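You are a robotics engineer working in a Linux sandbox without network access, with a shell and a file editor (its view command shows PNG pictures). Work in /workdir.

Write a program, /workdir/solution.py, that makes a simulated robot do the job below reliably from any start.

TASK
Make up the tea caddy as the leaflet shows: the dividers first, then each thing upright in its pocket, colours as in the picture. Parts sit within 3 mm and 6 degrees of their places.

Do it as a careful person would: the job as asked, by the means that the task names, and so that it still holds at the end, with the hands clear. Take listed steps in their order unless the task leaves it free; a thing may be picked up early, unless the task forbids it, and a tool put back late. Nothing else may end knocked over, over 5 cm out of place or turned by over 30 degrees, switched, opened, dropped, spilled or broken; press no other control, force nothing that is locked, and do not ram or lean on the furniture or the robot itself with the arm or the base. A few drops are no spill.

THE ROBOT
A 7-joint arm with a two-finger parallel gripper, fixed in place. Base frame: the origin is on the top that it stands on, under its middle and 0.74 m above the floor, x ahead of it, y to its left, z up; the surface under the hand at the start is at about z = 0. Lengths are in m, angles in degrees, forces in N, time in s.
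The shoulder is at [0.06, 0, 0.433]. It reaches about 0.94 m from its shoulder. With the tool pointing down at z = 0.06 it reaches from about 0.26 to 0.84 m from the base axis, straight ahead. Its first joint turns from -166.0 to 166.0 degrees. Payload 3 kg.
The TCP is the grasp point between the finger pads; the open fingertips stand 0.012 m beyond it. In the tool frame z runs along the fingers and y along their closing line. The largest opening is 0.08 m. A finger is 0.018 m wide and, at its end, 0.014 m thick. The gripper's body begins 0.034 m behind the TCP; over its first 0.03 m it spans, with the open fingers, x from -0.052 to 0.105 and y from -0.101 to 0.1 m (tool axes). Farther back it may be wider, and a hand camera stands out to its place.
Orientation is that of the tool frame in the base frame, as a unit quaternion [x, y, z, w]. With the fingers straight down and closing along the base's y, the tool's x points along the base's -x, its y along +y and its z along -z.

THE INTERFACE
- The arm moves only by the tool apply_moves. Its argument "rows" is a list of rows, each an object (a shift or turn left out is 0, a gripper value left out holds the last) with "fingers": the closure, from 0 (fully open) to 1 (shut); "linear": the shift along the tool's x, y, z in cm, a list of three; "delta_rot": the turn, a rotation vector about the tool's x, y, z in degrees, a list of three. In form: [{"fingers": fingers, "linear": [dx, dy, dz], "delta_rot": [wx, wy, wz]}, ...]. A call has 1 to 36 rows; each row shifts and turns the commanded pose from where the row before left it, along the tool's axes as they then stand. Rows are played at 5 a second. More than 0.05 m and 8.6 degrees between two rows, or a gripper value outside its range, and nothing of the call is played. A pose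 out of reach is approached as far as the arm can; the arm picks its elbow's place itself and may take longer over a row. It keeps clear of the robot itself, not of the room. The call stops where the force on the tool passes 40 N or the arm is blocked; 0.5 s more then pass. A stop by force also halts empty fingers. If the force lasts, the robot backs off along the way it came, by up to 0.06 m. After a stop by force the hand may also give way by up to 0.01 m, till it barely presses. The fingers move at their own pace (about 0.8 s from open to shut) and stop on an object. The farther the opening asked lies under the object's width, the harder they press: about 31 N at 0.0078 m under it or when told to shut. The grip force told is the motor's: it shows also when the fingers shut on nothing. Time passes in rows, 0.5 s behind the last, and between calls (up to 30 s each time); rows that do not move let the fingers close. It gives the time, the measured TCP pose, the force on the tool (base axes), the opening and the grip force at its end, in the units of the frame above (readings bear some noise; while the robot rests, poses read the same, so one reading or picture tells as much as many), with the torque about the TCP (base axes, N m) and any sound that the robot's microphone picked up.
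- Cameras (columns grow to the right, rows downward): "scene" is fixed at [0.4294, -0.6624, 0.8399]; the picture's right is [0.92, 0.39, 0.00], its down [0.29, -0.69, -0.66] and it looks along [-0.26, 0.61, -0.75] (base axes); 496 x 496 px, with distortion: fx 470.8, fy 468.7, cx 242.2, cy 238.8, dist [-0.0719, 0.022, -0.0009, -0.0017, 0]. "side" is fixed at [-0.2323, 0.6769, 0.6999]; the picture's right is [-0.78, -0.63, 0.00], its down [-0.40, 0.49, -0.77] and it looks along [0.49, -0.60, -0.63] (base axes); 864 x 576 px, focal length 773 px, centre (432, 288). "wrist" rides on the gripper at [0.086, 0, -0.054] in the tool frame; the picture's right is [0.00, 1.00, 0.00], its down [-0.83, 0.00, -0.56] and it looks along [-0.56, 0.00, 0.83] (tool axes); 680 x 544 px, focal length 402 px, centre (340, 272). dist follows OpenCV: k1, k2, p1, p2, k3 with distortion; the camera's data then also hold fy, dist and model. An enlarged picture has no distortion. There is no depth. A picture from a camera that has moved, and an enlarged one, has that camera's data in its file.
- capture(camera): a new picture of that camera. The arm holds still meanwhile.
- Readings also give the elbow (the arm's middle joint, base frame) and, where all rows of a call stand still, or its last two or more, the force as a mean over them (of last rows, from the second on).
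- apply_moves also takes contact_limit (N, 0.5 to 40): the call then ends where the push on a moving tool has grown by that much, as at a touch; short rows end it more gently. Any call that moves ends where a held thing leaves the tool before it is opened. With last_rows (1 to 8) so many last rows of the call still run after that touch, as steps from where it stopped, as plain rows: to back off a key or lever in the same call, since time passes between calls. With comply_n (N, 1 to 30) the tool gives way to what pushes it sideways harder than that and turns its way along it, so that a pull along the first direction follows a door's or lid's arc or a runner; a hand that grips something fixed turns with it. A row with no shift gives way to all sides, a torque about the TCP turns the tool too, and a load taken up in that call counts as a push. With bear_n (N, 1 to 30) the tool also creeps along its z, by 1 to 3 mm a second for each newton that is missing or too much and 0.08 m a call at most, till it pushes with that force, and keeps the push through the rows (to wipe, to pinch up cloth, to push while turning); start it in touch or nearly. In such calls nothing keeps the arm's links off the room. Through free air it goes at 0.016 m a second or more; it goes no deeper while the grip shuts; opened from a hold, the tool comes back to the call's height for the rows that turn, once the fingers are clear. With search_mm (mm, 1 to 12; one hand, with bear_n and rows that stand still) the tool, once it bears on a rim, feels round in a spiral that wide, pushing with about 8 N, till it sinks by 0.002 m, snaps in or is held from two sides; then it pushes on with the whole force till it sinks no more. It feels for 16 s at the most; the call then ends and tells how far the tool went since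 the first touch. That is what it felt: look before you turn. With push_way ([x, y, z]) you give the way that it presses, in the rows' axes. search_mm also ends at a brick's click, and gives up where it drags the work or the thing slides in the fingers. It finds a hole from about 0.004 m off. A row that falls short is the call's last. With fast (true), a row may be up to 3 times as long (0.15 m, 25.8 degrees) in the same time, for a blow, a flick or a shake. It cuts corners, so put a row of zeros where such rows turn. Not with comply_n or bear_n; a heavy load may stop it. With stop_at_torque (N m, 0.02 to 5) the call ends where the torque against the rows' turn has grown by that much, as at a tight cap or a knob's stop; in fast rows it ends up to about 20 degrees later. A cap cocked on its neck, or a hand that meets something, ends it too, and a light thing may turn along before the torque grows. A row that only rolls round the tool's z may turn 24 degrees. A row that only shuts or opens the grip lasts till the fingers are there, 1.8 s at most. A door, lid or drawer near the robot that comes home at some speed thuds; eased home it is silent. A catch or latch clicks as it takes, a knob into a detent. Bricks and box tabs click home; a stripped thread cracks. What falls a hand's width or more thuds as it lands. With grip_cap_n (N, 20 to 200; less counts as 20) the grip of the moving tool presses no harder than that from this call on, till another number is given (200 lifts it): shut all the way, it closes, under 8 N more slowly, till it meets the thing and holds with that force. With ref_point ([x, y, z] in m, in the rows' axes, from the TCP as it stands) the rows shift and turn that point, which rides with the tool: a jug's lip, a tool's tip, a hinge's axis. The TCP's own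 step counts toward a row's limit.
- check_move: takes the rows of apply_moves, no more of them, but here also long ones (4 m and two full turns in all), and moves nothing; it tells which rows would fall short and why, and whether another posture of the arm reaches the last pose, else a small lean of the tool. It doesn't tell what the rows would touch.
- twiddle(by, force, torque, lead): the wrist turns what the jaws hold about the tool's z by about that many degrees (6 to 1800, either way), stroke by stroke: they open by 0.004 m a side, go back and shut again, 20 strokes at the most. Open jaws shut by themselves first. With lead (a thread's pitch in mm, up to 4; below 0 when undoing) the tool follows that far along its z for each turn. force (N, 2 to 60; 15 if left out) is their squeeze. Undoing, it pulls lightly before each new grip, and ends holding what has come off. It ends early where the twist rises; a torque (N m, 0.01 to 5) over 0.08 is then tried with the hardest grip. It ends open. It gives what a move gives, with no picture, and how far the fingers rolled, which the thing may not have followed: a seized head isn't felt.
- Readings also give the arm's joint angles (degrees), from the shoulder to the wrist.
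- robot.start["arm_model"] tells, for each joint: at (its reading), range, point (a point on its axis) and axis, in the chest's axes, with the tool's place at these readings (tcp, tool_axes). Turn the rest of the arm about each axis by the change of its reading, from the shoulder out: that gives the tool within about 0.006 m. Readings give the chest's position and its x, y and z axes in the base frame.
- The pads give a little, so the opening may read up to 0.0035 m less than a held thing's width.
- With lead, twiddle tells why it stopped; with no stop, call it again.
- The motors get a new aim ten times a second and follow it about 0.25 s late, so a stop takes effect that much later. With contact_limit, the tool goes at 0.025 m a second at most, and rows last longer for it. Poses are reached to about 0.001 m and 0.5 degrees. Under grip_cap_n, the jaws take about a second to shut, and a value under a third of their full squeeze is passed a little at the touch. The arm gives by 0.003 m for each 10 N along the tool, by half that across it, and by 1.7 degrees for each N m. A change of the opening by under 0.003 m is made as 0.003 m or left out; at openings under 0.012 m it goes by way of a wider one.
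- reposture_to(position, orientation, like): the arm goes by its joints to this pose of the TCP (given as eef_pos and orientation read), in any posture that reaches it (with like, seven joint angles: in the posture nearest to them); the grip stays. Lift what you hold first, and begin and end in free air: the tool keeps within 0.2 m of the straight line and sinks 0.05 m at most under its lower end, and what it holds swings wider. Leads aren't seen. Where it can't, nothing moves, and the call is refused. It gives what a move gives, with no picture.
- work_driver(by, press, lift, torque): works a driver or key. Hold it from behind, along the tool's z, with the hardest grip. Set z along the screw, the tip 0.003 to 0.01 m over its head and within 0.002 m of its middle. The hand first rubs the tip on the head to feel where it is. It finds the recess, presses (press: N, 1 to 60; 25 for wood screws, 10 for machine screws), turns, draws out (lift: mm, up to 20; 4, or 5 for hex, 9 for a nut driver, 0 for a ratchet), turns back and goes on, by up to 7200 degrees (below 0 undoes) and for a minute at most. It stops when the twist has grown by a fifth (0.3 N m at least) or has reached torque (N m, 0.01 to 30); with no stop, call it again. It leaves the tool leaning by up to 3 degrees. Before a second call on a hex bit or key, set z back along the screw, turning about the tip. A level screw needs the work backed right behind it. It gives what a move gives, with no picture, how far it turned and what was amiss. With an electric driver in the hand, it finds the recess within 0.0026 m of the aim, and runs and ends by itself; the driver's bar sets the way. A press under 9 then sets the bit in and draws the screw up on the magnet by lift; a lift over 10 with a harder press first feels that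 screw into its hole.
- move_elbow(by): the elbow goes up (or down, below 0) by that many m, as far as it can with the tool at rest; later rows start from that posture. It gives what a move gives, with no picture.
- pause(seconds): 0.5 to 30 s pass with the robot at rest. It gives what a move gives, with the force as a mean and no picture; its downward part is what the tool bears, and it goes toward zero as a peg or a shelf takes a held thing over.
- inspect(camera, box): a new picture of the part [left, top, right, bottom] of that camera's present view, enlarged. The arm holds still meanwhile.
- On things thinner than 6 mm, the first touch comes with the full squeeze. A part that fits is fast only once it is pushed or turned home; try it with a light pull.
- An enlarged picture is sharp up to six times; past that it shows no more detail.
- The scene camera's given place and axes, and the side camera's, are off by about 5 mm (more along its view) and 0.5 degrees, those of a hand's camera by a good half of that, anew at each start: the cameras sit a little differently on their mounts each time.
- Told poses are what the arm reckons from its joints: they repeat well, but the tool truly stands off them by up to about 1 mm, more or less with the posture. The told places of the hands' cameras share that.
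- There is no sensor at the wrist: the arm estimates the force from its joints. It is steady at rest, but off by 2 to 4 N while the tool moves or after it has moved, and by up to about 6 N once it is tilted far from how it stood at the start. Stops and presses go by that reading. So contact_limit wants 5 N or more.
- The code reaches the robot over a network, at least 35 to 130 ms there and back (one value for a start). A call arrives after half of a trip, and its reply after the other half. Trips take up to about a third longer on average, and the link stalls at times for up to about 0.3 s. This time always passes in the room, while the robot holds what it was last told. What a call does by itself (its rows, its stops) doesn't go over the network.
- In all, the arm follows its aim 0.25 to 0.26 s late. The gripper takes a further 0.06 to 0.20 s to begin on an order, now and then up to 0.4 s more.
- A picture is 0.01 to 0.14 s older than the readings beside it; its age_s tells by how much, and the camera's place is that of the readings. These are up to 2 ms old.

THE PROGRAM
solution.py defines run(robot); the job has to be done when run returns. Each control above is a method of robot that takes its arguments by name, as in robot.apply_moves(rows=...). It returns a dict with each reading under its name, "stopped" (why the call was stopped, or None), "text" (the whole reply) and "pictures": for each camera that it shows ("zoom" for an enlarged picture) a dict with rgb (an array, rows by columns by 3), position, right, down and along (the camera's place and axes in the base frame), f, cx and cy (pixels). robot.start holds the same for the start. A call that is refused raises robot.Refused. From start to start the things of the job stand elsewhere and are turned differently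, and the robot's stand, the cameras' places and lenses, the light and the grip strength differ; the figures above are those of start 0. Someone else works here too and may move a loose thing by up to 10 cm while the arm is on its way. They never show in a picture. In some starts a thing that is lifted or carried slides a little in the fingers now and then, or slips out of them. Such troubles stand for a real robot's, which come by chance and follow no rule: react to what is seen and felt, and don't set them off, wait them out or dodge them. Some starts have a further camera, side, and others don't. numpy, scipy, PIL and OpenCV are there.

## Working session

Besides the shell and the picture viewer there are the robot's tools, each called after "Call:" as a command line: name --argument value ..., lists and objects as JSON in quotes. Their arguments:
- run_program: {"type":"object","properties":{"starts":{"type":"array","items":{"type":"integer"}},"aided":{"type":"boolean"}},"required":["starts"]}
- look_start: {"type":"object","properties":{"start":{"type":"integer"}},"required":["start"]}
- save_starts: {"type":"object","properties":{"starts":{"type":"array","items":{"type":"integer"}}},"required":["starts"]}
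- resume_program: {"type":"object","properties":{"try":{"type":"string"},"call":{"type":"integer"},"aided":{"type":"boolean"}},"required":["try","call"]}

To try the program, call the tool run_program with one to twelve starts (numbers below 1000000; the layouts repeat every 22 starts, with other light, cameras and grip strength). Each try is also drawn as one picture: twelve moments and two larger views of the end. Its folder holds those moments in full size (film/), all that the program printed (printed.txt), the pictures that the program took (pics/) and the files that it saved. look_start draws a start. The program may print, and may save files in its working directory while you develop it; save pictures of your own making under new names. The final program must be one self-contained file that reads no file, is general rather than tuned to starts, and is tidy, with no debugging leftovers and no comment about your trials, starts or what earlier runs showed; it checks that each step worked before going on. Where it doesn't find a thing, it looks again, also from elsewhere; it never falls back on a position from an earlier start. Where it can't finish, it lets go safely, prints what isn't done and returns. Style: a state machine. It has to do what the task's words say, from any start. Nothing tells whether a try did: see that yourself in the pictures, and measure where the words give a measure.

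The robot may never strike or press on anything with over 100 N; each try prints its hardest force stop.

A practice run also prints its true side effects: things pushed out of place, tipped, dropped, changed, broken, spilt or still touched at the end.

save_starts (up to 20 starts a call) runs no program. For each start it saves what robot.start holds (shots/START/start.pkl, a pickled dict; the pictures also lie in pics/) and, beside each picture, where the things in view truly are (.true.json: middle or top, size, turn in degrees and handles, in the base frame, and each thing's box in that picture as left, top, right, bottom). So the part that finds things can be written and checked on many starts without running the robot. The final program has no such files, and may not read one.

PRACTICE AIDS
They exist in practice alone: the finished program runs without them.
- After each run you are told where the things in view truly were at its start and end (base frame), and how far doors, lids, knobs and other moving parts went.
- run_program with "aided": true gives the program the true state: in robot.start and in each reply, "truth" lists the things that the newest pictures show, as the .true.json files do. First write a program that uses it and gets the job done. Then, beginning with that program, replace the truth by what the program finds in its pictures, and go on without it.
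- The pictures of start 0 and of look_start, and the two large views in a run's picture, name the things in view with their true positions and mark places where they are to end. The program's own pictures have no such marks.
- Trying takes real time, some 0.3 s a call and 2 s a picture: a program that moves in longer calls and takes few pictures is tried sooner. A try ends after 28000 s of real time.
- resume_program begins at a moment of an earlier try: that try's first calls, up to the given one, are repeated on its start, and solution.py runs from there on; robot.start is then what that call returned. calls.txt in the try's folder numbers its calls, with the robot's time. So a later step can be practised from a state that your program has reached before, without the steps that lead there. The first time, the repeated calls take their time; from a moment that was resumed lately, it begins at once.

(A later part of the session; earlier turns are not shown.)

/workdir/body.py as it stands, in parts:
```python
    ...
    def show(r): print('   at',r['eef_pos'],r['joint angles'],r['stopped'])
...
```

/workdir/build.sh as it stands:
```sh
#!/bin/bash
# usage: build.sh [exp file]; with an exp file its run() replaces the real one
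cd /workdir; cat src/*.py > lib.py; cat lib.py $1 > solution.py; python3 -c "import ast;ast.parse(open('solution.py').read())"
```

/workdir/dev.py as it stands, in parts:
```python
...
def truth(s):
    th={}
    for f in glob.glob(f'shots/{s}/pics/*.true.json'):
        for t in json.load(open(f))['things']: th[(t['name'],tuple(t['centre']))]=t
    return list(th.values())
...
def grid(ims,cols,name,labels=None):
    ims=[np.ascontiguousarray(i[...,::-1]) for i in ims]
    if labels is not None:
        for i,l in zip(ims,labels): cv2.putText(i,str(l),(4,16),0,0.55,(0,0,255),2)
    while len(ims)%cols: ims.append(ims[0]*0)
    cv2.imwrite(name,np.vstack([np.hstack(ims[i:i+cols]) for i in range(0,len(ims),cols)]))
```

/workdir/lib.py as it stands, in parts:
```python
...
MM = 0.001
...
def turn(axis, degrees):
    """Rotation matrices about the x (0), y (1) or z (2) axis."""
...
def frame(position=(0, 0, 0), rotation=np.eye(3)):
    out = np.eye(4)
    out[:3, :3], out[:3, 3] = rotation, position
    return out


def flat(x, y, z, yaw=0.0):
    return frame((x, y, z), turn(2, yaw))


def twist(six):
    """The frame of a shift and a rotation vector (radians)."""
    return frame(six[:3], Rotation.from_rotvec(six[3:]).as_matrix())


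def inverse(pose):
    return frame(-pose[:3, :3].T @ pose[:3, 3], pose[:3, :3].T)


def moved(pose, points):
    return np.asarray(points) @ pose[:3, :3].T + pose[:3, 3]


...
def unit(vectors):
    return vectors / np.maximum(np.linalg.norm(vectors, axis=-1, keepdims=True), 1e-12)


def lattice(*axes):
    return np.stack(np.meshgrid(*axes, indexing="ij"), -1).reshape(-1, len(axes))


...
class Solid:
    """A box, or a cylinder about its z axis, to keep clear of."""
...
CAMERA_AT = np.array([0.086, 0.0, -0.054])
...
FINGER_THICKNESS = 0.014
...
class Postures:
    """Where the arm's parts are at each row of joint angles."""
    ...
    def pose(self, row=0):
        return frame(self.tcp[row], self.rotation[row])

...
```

```bash
cd /workdir
python3 - <<'E'
from dev import *
from lib import *
np.set_printoptions(precision=4,suppress=True,linewidth=150)
for f in sorted(glob.glob('runs/*/log.pkl')):
    L=pickle.load(open(f,'rb')); A=[];B=[]
    for l in L:
        r,p=l[1],l[2]; T=frame(r['eef_pos'],Rotation.from_quat(r['orientation']).as_matrix())
        C=frame(p['position'],np.column_stack([p['right'],p['down'],p['along']])); M=inverse(T)@C
        A.append(np.r_[M[:3,3]*1000,M[:3,0],M[:3,2]])
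        F=Postures(r['joint angles']).pose(); B.append((inverse(T)@F)[:3,3]*1000)
    print(f,np.mean(A,0),'\n',np.std(A,0),np.mean(B,0),np.std(B,0))
E
```

```text
runs/006_start3/log.pkl [ 85.9549  -0.3474 -54.7936  -0.0014   1.      -0.0017  -0.5621   0.0007   0.8271] 
 [0.6856 0.7548 0.2802 0.0007 0.     0.0017 0.0015 0.0017 0.001 ] [ 0.0549 -0.0438  0.0687] [0.1536 0.3477 0.222 ]
runs/007_start3/log.pkl [ 85.405   -0.4098 -54.9002  -0.0002   1.      -0.0015  -0.5607   0.0011   0.828 ] 
 [0.6997 0.5292 0.5564 0.0013 0.     0.0013 0.0013 0.0016 0.0009] [-0.0533  0.1088 -0.087 ] [0.213  0.2828 0.207 ]
runs/008_start0/log.pkl [ 85.3839   0.157  -54.4914  -0.0008   1.      -0.0006  -0.5632   0.0001   0.8263] 
 [0.207  0.7492 0.2545 0.0008 0.     0.0016 0.0008 0.0017 0.0006] [ 0.1536 -0.191   0.0027] [0.1999 0.3663 0.1171]
```

```bash
cd /workdir; python3 - <<'E'
from dev import *
from lib import *
np.set_printoptions(precision=2,suppress=True,linewidth=150)
a=np.radians(34.2); M0=frame(CAMERA_AT,np.array([[0,1,0],[-np.cos(a),0,-np.sin(a)],[-np.sin(a),0,np.cos(a)]]).T)
for f in sorted(glob.glob('runs/*/log.pkl')):
    L=pickle.load(open(f,'rb')); print(f)
    for l in L:
        r,p=l[1],l[2]; T=frame(r['eef_pos'],Rotation.from_quat(r['orientation']).as_matrix())
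        C=frame(p['position'],np.column_stack([p['right'],p['down'],p['along']])); T2=C@inverse(M0); M=inverse(T)@T2
        w=np.degrees(Rotation.from_matrix(M[:3,:3]).as_rotvec())
        print(l[0][:7].ljust(8),T[:3,3],'tool',M[:3,3]*1000,w,'base',T[:3,:3]@M[:3,3]*1000,T[:3,:3]@w)
E
```

```text
runs/006_start3/log.pkl
survey   [0.27 0.3  0.49] tool [-0.01 -0.59 -0.86] [-0.27  0.03  0.08] base [0.76 0.06 0.71] [ 0.08  0.17 -0.21]
survey   [0.43 0.   0.49] tool [-0.79 -0.05 -0.81] [-0.13  0.05  0.09] base [ 1.11 -0.05  0.23] [ 0.06  0.05 -0.15]
survey   [ 0.27 -0.3   0.49] tool [ 0.31  0.97 -0.99] [-0.    0.1   0.09] base [0.96 0.32 0.99] [ 0.05  0.1  -0.08]
camomil  [ 0.3  -0.33  0.24] tool [-0.48 -0.13 -0.94] [-0.02  0.08  0.1 ] base [ 0.93 -0.13  0.51] [-0.04  0.08 -0.1 ]
tea cad  [0.36 0.   0.24] tool [-0.54 -0.23 -0.74] [-0.17  0.08 -0.01] base [ 0.86 -0.23  0.31] [ 0.15  0.08 -0.09]
tea cad  [ 0.35 -0.06  0.27] tool [ 0.3  -1.64 -0.62] [-0.13 -0.17  0.07] base [ 1.64 -0.3   0.62] [ 0.17  0.13 -0.07]
tea cad  [ 0.41 -0.01  0.27] tool [ 1.18 -0.28 -0.85] [ 0.08 -0.12  0.13] base [1.21 0.08 0.84] [ 0.1   0.11 -0.13]
sugar p  [0.34 0.31 0.24] tool [-0.76 -0.14 -0.88] [-0.1   0.08  0.04] base [ 1.12 -0.13  0.3 ] [ 0.06  0.08 -0.09]
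sugar p  [0.33 0.25 0.27] tool [ 0.37 -1.27 -0.5 ] [-0.15 -0.13  0.13] base [ 1.26 -0.37  0.5 ] [ 0.13  0.15 -0.13]
runs/007_start3/log.pkl
cad      [0.36 0.   0.24] tool [-0.49 -0.15 -1.21] [-0.13  0.18 -0.05] base [ 1.08 -0.15  0.73] [ 0.14  0.18 -0.03]
slotE    [0.36 0.   0.24] tool [-0.5  -0.32 -1.23] [-0.17  0.17 -0.05] base [ 1.1  -0.32  0.74] [ 0.17  0.17 -0.05]
slotE2   [0.36 0.   0.24] tool [-0.59 -0.41 -1.29] [-0.18  0.17 -0.05] base [ 1.21 -0.41  0.75] [ 0.18  0.17 -0.06]
slotS    [0.36 0.   0.24] tool [-0.6  -0.41 -1.3 ] [-0.18  0.16 -0.05] base [ 1.22 -0.41  0.75] [ 0.18  0.16 -0.06]
slotS2   [0.36 0.   0.24] tool [-0.55 -0.51 -1.39] [-0.18  0.16 -0.05] base [ 1.23 -0.51  0.85] [ 0.18  0.16 -0.06]
cadobl   [0.33 0.14 0.19] tool [ 1.3  -0.74 -0.37] [ 0.01 -0.08  0.08] base [1.47 0.01 0.48] [ 0.05  0.06 -0.08]
pot      [0.28 0.28 0.21] tool [-1.38 -1.37 -1.49] [-0.14  0.11 -0.03] base [ 2.4  -0.2   0.47] [ 0.06  0.16 -0.05]
blk      [0.25 0.39 0.21] tool [-0.38 -0.65 -0.84] [-0.1  -0.02 -0.05] base [ 1.   -0.17  0.49] [ 0.1   0.04 -0.02]
lid      [0.35 0.26 0.21] tool [-0.28 -1.12 -0.68] [0.01 0.02 0.01] base [ 1.09 -0.66  0.4 ] [-0.03  0.01 -0.01]
sh       [0.36 0.37 0.21] tool [-0.83 -0.31 -1.26] [-0.19  0.01 -0.11] base [ 1.39 -0.31  0.58] [ 0.21  0.01 -0.02]
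long     [0.43 0.31 0.21] tool [-0.56  0.   -1.06] [-0.    0.03 -0.  ] base [ 1.06 -0.01  0.57] [0.   0.03 0.  ]
shobl    [0.26 0.37 0.12] tool [-1.03 -0.08 -0.01] [-0.03  0.11  0.03] base [ 1.02 -0.09  0.1 ] [ 0.03  0.11 -0.02]
lidobl   [0.26 0.37 0.12] tool [-1.02 -0.11  0.  ] [-0.01  0.12  0.03] base [ 1.02 -0.11  0.09] [ 0.02  0.12 -0.03]
longobl  [0.34 0.3  0.15] tool [-1.03 -0.63 -0.  ] [-0.04  0.11  0.14] base [ 1.03 -0.62  0.1 ] [ 0.06  0.11 -0.14]
cup      [ 0.31 -0.33  0.21] tool [-0.51  0.74 -0.75] [0.   0.14 0.15] base [1.1  0.22 0.34] [-0.    0.16 -0.12]
cupobl   [ 0.21 -0.33  0.15] tool [-0.77 -0.09 -0.07] [-0.11  0.21  0.12] base [ 0.76 -0.09  0.14] [ 0.12  0.21 -0.11]
carton   [ 0.21 -0.33  0.15] tool [-0.85 -0.09 -0.05] [-0.13  0.22  0.12] base [ 0.84 -0.09  0.12] [ 0.14  0.22 -0.11]
podobl   [ 0.18 -0.33  0.13] tool [ 0.97  0.02 -0.59] [ 0.02 -0.08 -0.02] base [ 1.02 -0.02  0.51] [0.02 0.08 0.02]
runs/008_start0/log.pkl
in       [0.21 0.28 0.05] tool [-0.5   0.55 -0.59] [-0.03 -0.11  0.11] base [0.5  0.55 0.59] [ 0.03 -0.11 -0.11]
pot      [0.21 0.28 0.13] tool [-0.91  0.48 -1.17] [-0.15 -0.14  0.  ] base [0.92 0.48 1.17] [ 0.15 -0.14 -0.  ]
potwall  [0.21 0.34 0.13] tool [-0.47  0.9  -0.63] [ 0.02 -0.1   0.05] base [0.47 0.9  0.63] [-0.02 -0.1  -0.06]
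blk      [0.21 0.42 0.12] tool [-0.54  0.84 -0.22] [-0.17 -0.06 -0.03] base [0.55 0.84 0.22] [ 0.17 -0.06  0.03]
long0    [0.39 0.35 0.03] tool [-0.72 -1.16 -0.28] [0.05 0.04 0.07] base [1.16 0.72 0.28] [-0.04 -0.05 -0.07]
long     [0.39 0.36 0.11] tool [-1.   -0.87 -0.74] [ 0.06 -0.1   0.06] base [0.87 1.01 0.74] [ 0.1  -0.06 -0.06]
```

```bash
cd /workdir
cat > src/20_shapes.py <<'E'
# ------------------------------------------------------------------ shapes

class Shape:
    """The edges and the bulk of a thing, given in mm from the middle of its foot."""

    def __init__(self, size, period):
        self.size = np.array(size) * MM
        self.period = period
        self.points, self.tangents = np.empty((0, 3)), np.empty((0, 3))
        self.lengths = np.empty(0)
        self.barrels, self.solids = [], []

    def add(self, points, tangents, length):
        self.points = np.vstack([self.points, points * MM])
        self.tangents = np.vstack([self.tangents, tangents])
        self.lengths = np.r_[self.lengths, np.full(len(points), length * MM)]
        return self

    def line(self, start, end, step=4.0):
        start, span = np.array(start, float), np.subtract(end, start)
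        length = np.linalg.norm(span)
        count = max(2, round(length / step))
        points = start + np.outer((np.arange(count) + 0.75) / (count + 0.5), span)
        return self.add(points, np.tile(span / length, (count, 1)), length / count)

    def outline(self, length, width, z, step=4.0):
        corners = [(-length / 2, -width / 2, z), (length / 2, -width / 2, z),
                   (length / 2, width / 2, z), (-length / 2, width / 2, z)]
        for index in range(4):
            self.line(corners[index - 1], corners[index], step)
        return self

    def ring(self, diameter, z, x=0.0):
        count = round(np.pi * diameter / 3.5)
        turns = turn(2, np.arange(count) * 360 / count)
        return self.add(turns @ X * diameter / 2 + (x, 0, z), turns @ Y, np.pi * diameter / count)

    def bulk(self, low, high):
        low, high = np.minimum(low, high) * MM, np.maximum(low, high) * MM
        self.solids.append(Solid(frame((low + high) / 2), (high - low) / 2))
        return self

    def box(self, length, width, foot, top, step=4.0):
        self.outline(length, width, top, step).outline(length, width, foot, 2 * step)
        for x, y in lattice([-length / 2, length / 2], [-width / 2, width / 2]):
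            self.line((x, y, foot), (x, y, top), step)
        return self

    def barrel(self, diameter, foot, top):
        self.barrels.append((diameter / 2 * MM, foot * MM, top * MM))
        half = np.array([diameter, diameter, top - foot]) / 2 * MM
        self.solids.append(Solid(frame((0, 0, (foot + top) / 2 * MM)), half, round=True))
        return self

    def walls(self, outer, inner, floor, top):
        """The bulk of an open box."""
        for side in (-0.5, 0.5):
            self.bulk((side * inner[0], -outer[1] / 2, 0), (side * outer[0], outer[1] / 2, top))
            self.bulk((-outer[0] / 2, side * inner[1], 0), (outer[0] / 2, side * outer[1], top))
        return self.bulk((-outer[0] / 2, -outer[1] / 2, 0), (outer[0] / 2, outer[1] / 2, floor))


SLOT_X, SLOT_Y, SLOT_WIDTH = 58.5, 7.0, 6.4
CADDY_FLOOR, CADDY_RIM = 7.0, 32.0
HOLE_PITCH, HOLE_FLOOR = 35.0, 20.0


def caddy_shape():
    """Its x runs to the right and its y to the back, seen from the brass plate."""
    shape = Shape((268, 137, CADDY_RIM), 360).box(268, 137, 0, CADDY_RIM)
    shape.walls((268, 137), (250, 119), CADDY_FLOOR, CADDY_RIM)
    half = SLOT_WIDTH / 2
    for side in (-1, 1):
        for z, step in ((CADDY_RIM, 4), (CADDY_FLOOR, 8)):
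            for a, b in ((-125, -SLOT_X - half), (-SLOT_X + half, SLOT_X - half), (SLOT_X + half, 125)):
                shape.line((a, side * 59.5, z), (b, side * 59.5, z), step)
            for a, b in ((-59.5, SLOT_Y - half), (SLOT_Y + half, 59.5)):
                shape.line((side * 125, a, z), (side * 125, b, z), step)
        for cheek in (-half, half):
            shape.line((side * 125, SLOT_Y + cheek, CADDY_RIM), (side * 129, SLOT_Y + cheek, CADDY_RIM))
            for x in (-SLOT_X + cheek, SLOT_X + cheek):
                shape.line((x, side * 59.5, CADDY_RIM), (x, side * 63.5, CADDY_RIM))
    return shape


def divider_shape(length, notches, notched_top):
    shape = Shape((length, 5, 22), 180 if notched_top else 360)
    cut, plain = (22, 0) if notched_top else (0, 22)
    stops = [-length / 2] + [x + d for x in notches for d in (-3.4, 3.4)] + [length / 2]
    shape.outline(length, 5, plain, 4 if plain else 8)
    for index, (a, b) in enumerate(zip(stops, stops[1:])):
        z = 11 if index % 2 else cut
        shape.bulk((a, -2.5, plain), (b, 2.5, z))
        for y in (-2.5, 2.5):
            shape.line((a, y, z), (b, y, z), 4 if z else 8)
    for x in stops:
        shape.line((x, -2.5, cut), (x, 2.5, cut))
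        for y in (-2.5, 2.5):
            shape.line((x, y, cut), (x, y, plain if abs(x) == length / 2 else 11), 3)
    return shape


def block_shape():
    shape = Shape((109, 48, 34), 180).box(109, 48, 0, 34).bulk((-54.5, -24, 0), (54.5, 24, 34))
    for x in (-HOLE_PITCH, 0, HOLE_PITCH):
        shape.ring(31.5, 34, x)
    return shape


CADDY = caddy_shape()
LONG_DIVIDER = divider_shape(257, (-SLOT_X, SLOT_X), True)
SHORT_DIVIDER = divider_shape(126, (SLOT_Y,), False)
BLOCK = block_shape()
POD = Shape((34, 34, 32.5), 0).ring(34, 32.5).ring(30, 0).barrel(30, 0, 31).barrel(34, 31, 32.5)
CARTON = Shape((31, 48, 64), 180).box(31, 48, 0, 64).bulk((-15.5, -24, 0), (15.5, 24, 64))
POT = Shape((108, 58, 40), 180).box(108, 58, 0, 40).outline(101, 51, 40).walls((108, 58), (101, 51), 27, 40)
LID = (Shape((108, 58, 28), 180).outline(108, 58, 10).bulk((-54, -29, 0), (54, 29, 10))
       .ring(15, 28).barrel(18, 10, 26.5))
CUP = Shape((56, 56, 62), 0).ring(56, 61).ring(50, 62).ring(56, 0).barrel(56, 0, 61)


E
cat > src/30_vision.py <<'E'
# ------------------------------------------------------------ edge fitting

MOUNT = frame(CAMERA_AT, turn(1, -34.2) @ turn(2, 90))


def finger_solids(gap, margin=0.0):
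    """The fingers in the tool frame: each has a straight tip and a slanting shank."""
    solids = []
    for side in (-1, 1):
        solids.append(Solid(frame((0, side * (gap + FINGER_THICKNESS) / 2, 0.003)),
                            np.array([0.009, 0.007, 0.009]) + margin))
        solids.append(Solid(frame((0, side * (gap / 2 + 0.0135), -0.021), turn(0, side * 23)),
                            np.array([0.0105, 0.0075, 0.019]) + margin))
    return solids


def placed(pose, solids):
    return [Solid(pose @ solid.pose, solid.half, solid.round) for solid in solids]


def hidden(eye, points, solids):
    """Which points have one of the solids between them and the eye."""
    blocked = np.zeros(len(points), bool)
    for solid in solids:
        back = inverse(solid.pose)
        start = moved(back, eye)
        ray = moved(back, points) - start
        ray[np.abs(ray) < 1e-9] = 1e-9
        half = np.asarray(solid.half) - 0.3 * MM
        low, high = (-half - start) / ray, (half - start) / ray
        enter, leave = np.minimum(low, high).max(1), np.maximum(low, high).min(1)
        if solid.round:
            square = (ray[:, :2] ** 2).sum(1)
            middle = -(ray[:, :2] @ start[:2]) / square
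            reach = np.sqrt(np.maximum(middle ** 2 - (start[:2] @ start[:2] - half[0] ** 2) / square, 0))
            enter, leave = np.maximum(enter, middle - reach), np.minimum(leave, middle + reach)
        blocked |= (enter < leave) & (enter < 1) & (leave > 0)
    return blocked


class View:
    """A picture of the hand camera, with the tool pose that it was taken from."""

    def __init__(self, picture, tool, gap, mount):
        self.image = np.ascontiguousarray(picture["rgb"]).astype(np.float32)
        self.focal = picture["f"]
        self.centre = np.array([picture["cx"], picture["cy"]]) - 0.5
        self.size = np.array(self.image.shape[1::-1])
        self.tool, self.gap, self.mount = tool, gap, mount

    @property
    def camera(self):
        return self.tool @ self.mount

    def project(self, points):
        """Pixels and depths."""
        local = moved(inverse(self.camera), points)
        depth = np.maximum(local[..., 2], 1e-3)
        return self.focal * local[..., :2] / depth[..., None] + self.centre, depth

    def sample(self, pixels, image=None):
        return cv2.remap(self.image if image is None else image, pixels.astype(np.float32), None,
                         cv2.INTER_LINEAR, borderMode=cv2.BORDER_REPLICATE)

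    def sees(self, points, solids=(), margin=1.5 * MM):
        pixels, depth = self.project(points)
        seen = ((pixels > 3) & (pixels < self.size - 4)).all(1) & (depth > 0.02)
        fingers = placed(self.tool, finger_solids(self.gap, margin))
        seen[seen] = ~hidden(self.camera[:3, 3], points[seen], fingers + list(solids))
        return seen


def edges_of(shape, pose, eye):
    """Points, directions and lengths of the edges, with the outlines that barrels show from the eye."""
    points, tangents, lengths = [shape.points], [shape.tangents], [shape.lengths]
    local = moved(inverse(pose), eye)
    away = np.hypot(local[0], local[1])
    for radius, foot, top in shape.barrels:
        heights = np.arange(foot + 3 * MM, top - 2 * MM, 4 * MM)
        if away < 1.3 * radius or not len(heights):
            continue
        for side in (-1, 1):
            angle = np.arctan2(local[1], local[0]) + side * np.arccos(radius / away)
            points.append(radius * np.array([np.cos(angle), np.sin(angle), 0]) + np.outer(heights, Z))
            tangents.append(np.tile(Z, (len(heights), 1)))
            lengths.append(np.full(len(heights), 4 * MM))
    return moved(pose, np.vstack(points)), np.vstack(tangents) @ pose[:3, :3].T, np.concatenate(lengths)


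class Trace:
    """The picture's contrast across each edge point of a shape that a view should show."""

    STEP = 0.5

    def __init__(self, view, shape, pose, others, reach):
        camera = view.camera
        points, tangents, lengths = edges_of(shape, pose, camera[:3, 3])
        seen = view.sees(points, placed(pose, shape.solids) + list(others))
        sight = unit(points - camera[:3, 3])
        plane = np.cross(sight, tangents)
        seen &= np.linalg.norm(plane, axis=1) > 0.3
        self.view, self.points, self.count = view, points[seen], int(seen.sum())
        if not self.count:
            return
        plane, (pixels, depth) = plane[seen], view.project(self.points)
        local = plane @ camera[:3, :3]
        across = unit(local[:, :2])
        self.scale = view.focal / depth
        self.slope = plane / np.linalg.norm(local[:, :2], axis=1, keepdims=True) * self.scale[:, None]
        span = int(np.clip(reach * np.median(self.scale), 3, 70) / self.STEP)
        self.offsets = np.arange(-span, span + 1) * self.STEP
        wide = np.arange(-span - 2, span + 3) * self.STEP
        line = pixels[:, None] + wide[:, None] * across[:, None]
        along = (across[:, ::-1] * (1, -1) * (0.3 * lengths[seen] * self.scale)[:, None])[:, None]
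        profile = sum(view.sample(line + k * along) for k in (-1, -0.5, 0, 0.5, 1)) / 5
        profile = ndimage.gaussian_filter1d(profile, 1.0, axis=1)
        self.step = np.linalg.norm(profile[:, 3:-1] - profile[:, 1:-3], axis=2)
        light = ndimage.uniform_filter1d(profile.mean(2), 9, axis=1)[:, 2:-2]
        contrast = self.step / (light + 18)
        self.evidence = contrast ** 2 / (contrast ** 2 + 0.13 ** 2)
        self.pixels, self.across = pixels, across

    def peaks(self):
        """The places of the contrast's maxima, and how much each is worth."""
        left, middle, right = self.step[:, :-2], self.step[:, 1:-1], self.step[:, 2:]
        top = (middle >= left) & (middle > right)
        between = 0.5 * (left - right) / np.minimum(left - 2 * middle + right, -1e-6)
        rank = middle / np.maximum(ndimage.maximum_filter1d(middle, 11, axis=1), 1e-6)
        return self.offsets[1:-1] + self.STEP * np.where(top, between, 0), self.evidence[:, 1:-1] * top * rank ** 2

    def lever(self, pivot):
        """How the edge points move across their edges when they are shifted, or turned about a pivot."""
        return np.hstack([self.slope, np.cross(self.points - pivot, self.slope)])

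    def support(self):
        """For each edge point, how clearly the picture has an edge right there."""
        places, worth = self.peaks()
        return (worth * np.exp(-0.5 * (places / np.hypot(0.9, 0.5 * MM * self.scale)[:, None]) ** 2)).max(1)


def solve(traces, levers, spread, bias, reach):
    """The parameter changes that bring the edges onto the contrast peaks.

    Each lever tells how a trace's points move with the parameters.  A prior of
    the given spread pulls the parameters toward the bias.  Gives the changes
    and their covariance.
    """
    peaks = [trace.peaks() for trace in traces]
    change = np.zeros(len(spread))
    for width in np.geomspace(reach / 2, 0.25 * MM, 9):
        normal, moment = np.diag(spread ** -2.0), bias * spread ** -2.0
        for trace, lever, (places, worth) in zip(traces, levers, peaks):
            near = np.hypot(0.6, width * trace.scale)[:, None]
            weight = worth * np.exp(-0.5 * ((places - (lever @ change)[:, None]) / near) ** 2)
            rows, best = np.arange(trace.count), weight.argmax(1)
            weighted = lever.T * weight[rows, best] / (0.5 ** 2 + (0.3 * MM * trace.scale) ** 2)
            normal += weighted @ lever
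            moment += weighted @ places[rows, best]
        change = np.linalg.solve(normal, moment)
    return change, np.linalg.inv(normal)


def nudged(pose, six):
    """A pose shifted, and turned about its own origin, in the base axes."""
    return frame(pose[:3, 3] + six[:3], Rotation.from_rotvec(six[3:]).as_matrix() @ pose[:3, :3])


E
cat > devv.py <<'E'
from dev import *
import dev
from lib import *
np.set_printoptions(precision=2,suppress=True,linewidth=170)
SH={'tea caddy':CADDY,'long divider':LONG_DIVIDER,'short divider':SHORT_DIVIDER,'pod block':BLOCK,'sugar pot':POT,'sugar pot lid':LID,'tea cup':CUP}
def shape_of(n): return POD if 'coffee' in n else CARTON if 'carton' in n else SH.get(n)
def true_things(T):
    return [[t['name'],shape_of(t['name']),flat(*t['centre'][:2],t['foot_top_z'][0],t['yaw'])] for t in T if shape_of(t['name']) is not None]
def mkview(l,src='cam',mount=MOUNT):
    r,p=l[1],l[2]
    T=frame(r['eef_pos'],Rotation.from_quat(r['orientation']).as_matrix())
    if src=='cam': T=frame(p['position'],Rotation.from_matrix(np.column_stack([p['right'],p['down'],p['along']])).as_matrix())@inverse(MOUNT)
    return View(p,T,r['finger_gap'],mount)
def overlay(v,things,gain=0.6,up=1):
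    im=(255*(v.image/255)**gain).astype(np.uint8); im=cv2.resize(im,None,fx=up,fy=up,interpolation=cv2.INTER_CUBIC)
    for i,(n,s,P) in enumerate(things):
        oth=[x for j,(_,s2,P2) in enumerate(things) if j!=i for x in placed(P2,s2.solids)]
        t=Trace(v,s,P,oth,0.002)
        if t.count:
            for (u,w),c in zip(t.pixels,t.support()): cv2.circle(im,(int(((u+.5)*up-.5)*16),int(((w+.5)*up-.5)*16)),16,(0,255,0) if c>0.3 else (255,0,0),-1,cv2.LINE_AA,4)
    return im
E
./build.sh; cat > ba.py <<'E'
from devv import *
import sys
def ba(L,things,src,tsd=0.0006,rsd=0.001,freez=False):
    views=[mkview(l,src) for l in L]; told=[v.tool.copy() for v in views]; mount=MOUNT.copy()
    nt,nv=len(things),len(views); tot=np.zeros(6+6*nt+6*nv)
    spread=np.r_[[0.003]*3,[0.006]*3,np.tile([0.003,0.003,0.002 if freez else 1e-6,1e-6,1e-6,0.03],nt),np.tile([tsd]*3+[rsd]*3,nv)]
    for reach in (0.008,0.005,0.003,0.002,0.0015):
        tr=[];lv=[]
        for j,v in enumerate(views):
            for i,(n,s,P) in enumerate(things):
                oth=[x for k,(_,s2,P2) in enumerate(things) if k!=i for x in placed(P2,s2.solids)]
                t=Trace(v,s,P,oth,reach)
                if t.count<5: continue
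                t.i,t.j=i,j
                J=np.zeros((t.count,len(tot))); C=v.camera; a=-t.lever(C[:3,3])
                J[:,:3]=a[:,:3]@C[:3,:3]; J[:,3:6]=a[:,3:]@C[:3,:3]
                J[:,6+6*i:12+6*i]=t.lever(P[:3,3]); J[:,6+6*nt+6*j:][:,:6]=-t.lever(v.tool[:3,3])
                tr.append(t); lv.append(J)
        d,cov=solve(tr,lv,spread,-tot,reach); tot+=d
        mount=mount@twist(d[:6])
        for i,t in enumerate(things): t[2]=nudged(t[2],d[6+6*i:12+6*i])
        for j,v in enumerate(views): v.tool=nudged(v.tool,d[6+6*nt+6*j:][:6]); v.mount=mount
    return views,tot,cov,tr
U=np.array([1000]*3+[57.3]*3)
if __name__=='__main__':
    L=pickle.load(open('runs/006_start3/log.pkl','rb'))+pickle.load(open('runs/007_start3/log.pkl','rb'))
    for src in('tcp','cam'):
        things=true_things(truth(3)); views,tot,cov,tr=ba(L,things,src); nt=len(things)
        print(src,'mount',tot[:6]*U,np.sqrt(np.diag(cov))[:6]*U)
        T=tot[6:6+6*nt].reshape(-1,6)*U; V=tot[6+6*nt:].reshape(-1,6)*U
        print('things mean',T.mean(0),T.std(0)); print('views',V.mean(0),V.std(0))
    pickle.dump((views,things),open('/tmp/ba.pkl','wb'))
    grid([overlay(views[i],things) for i in (4,9,14,15,17,20,23,24,26)],3,'v/a.png')
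E
python3 ba.py
```

```text
tcp mount [ 1.63  2.56  0.31 -0.05 -0.08 -0.05] [0.18 0.18 0.14 0.02 0.02 0.03]
things mean [ 0.81 -0.13 -0.   -0.   -0.   -0.02] [0.3  0.37 0.   0.   0.   0.08]
views [-0.02  0.    0.1   0.02  0.   -0.  ] [1.42 0.72 1.14 0.06 0.06 0.05]
cam mount [ 1.91  3.    0.56 -0.07 -0.09 -0.17] [0.18 0.18 0.14 0.02 0.02 0.03]
things mean [ 1.24  0.14  0.    0.   -0.    0.01] [0.17 0.41 0.   0.   0.   0.09]
views [-0.03 -0.   -0.04 -0.01 -0.02  0.  ] [0.94 0.75 1.12 0.05 0.05 0.03]
```

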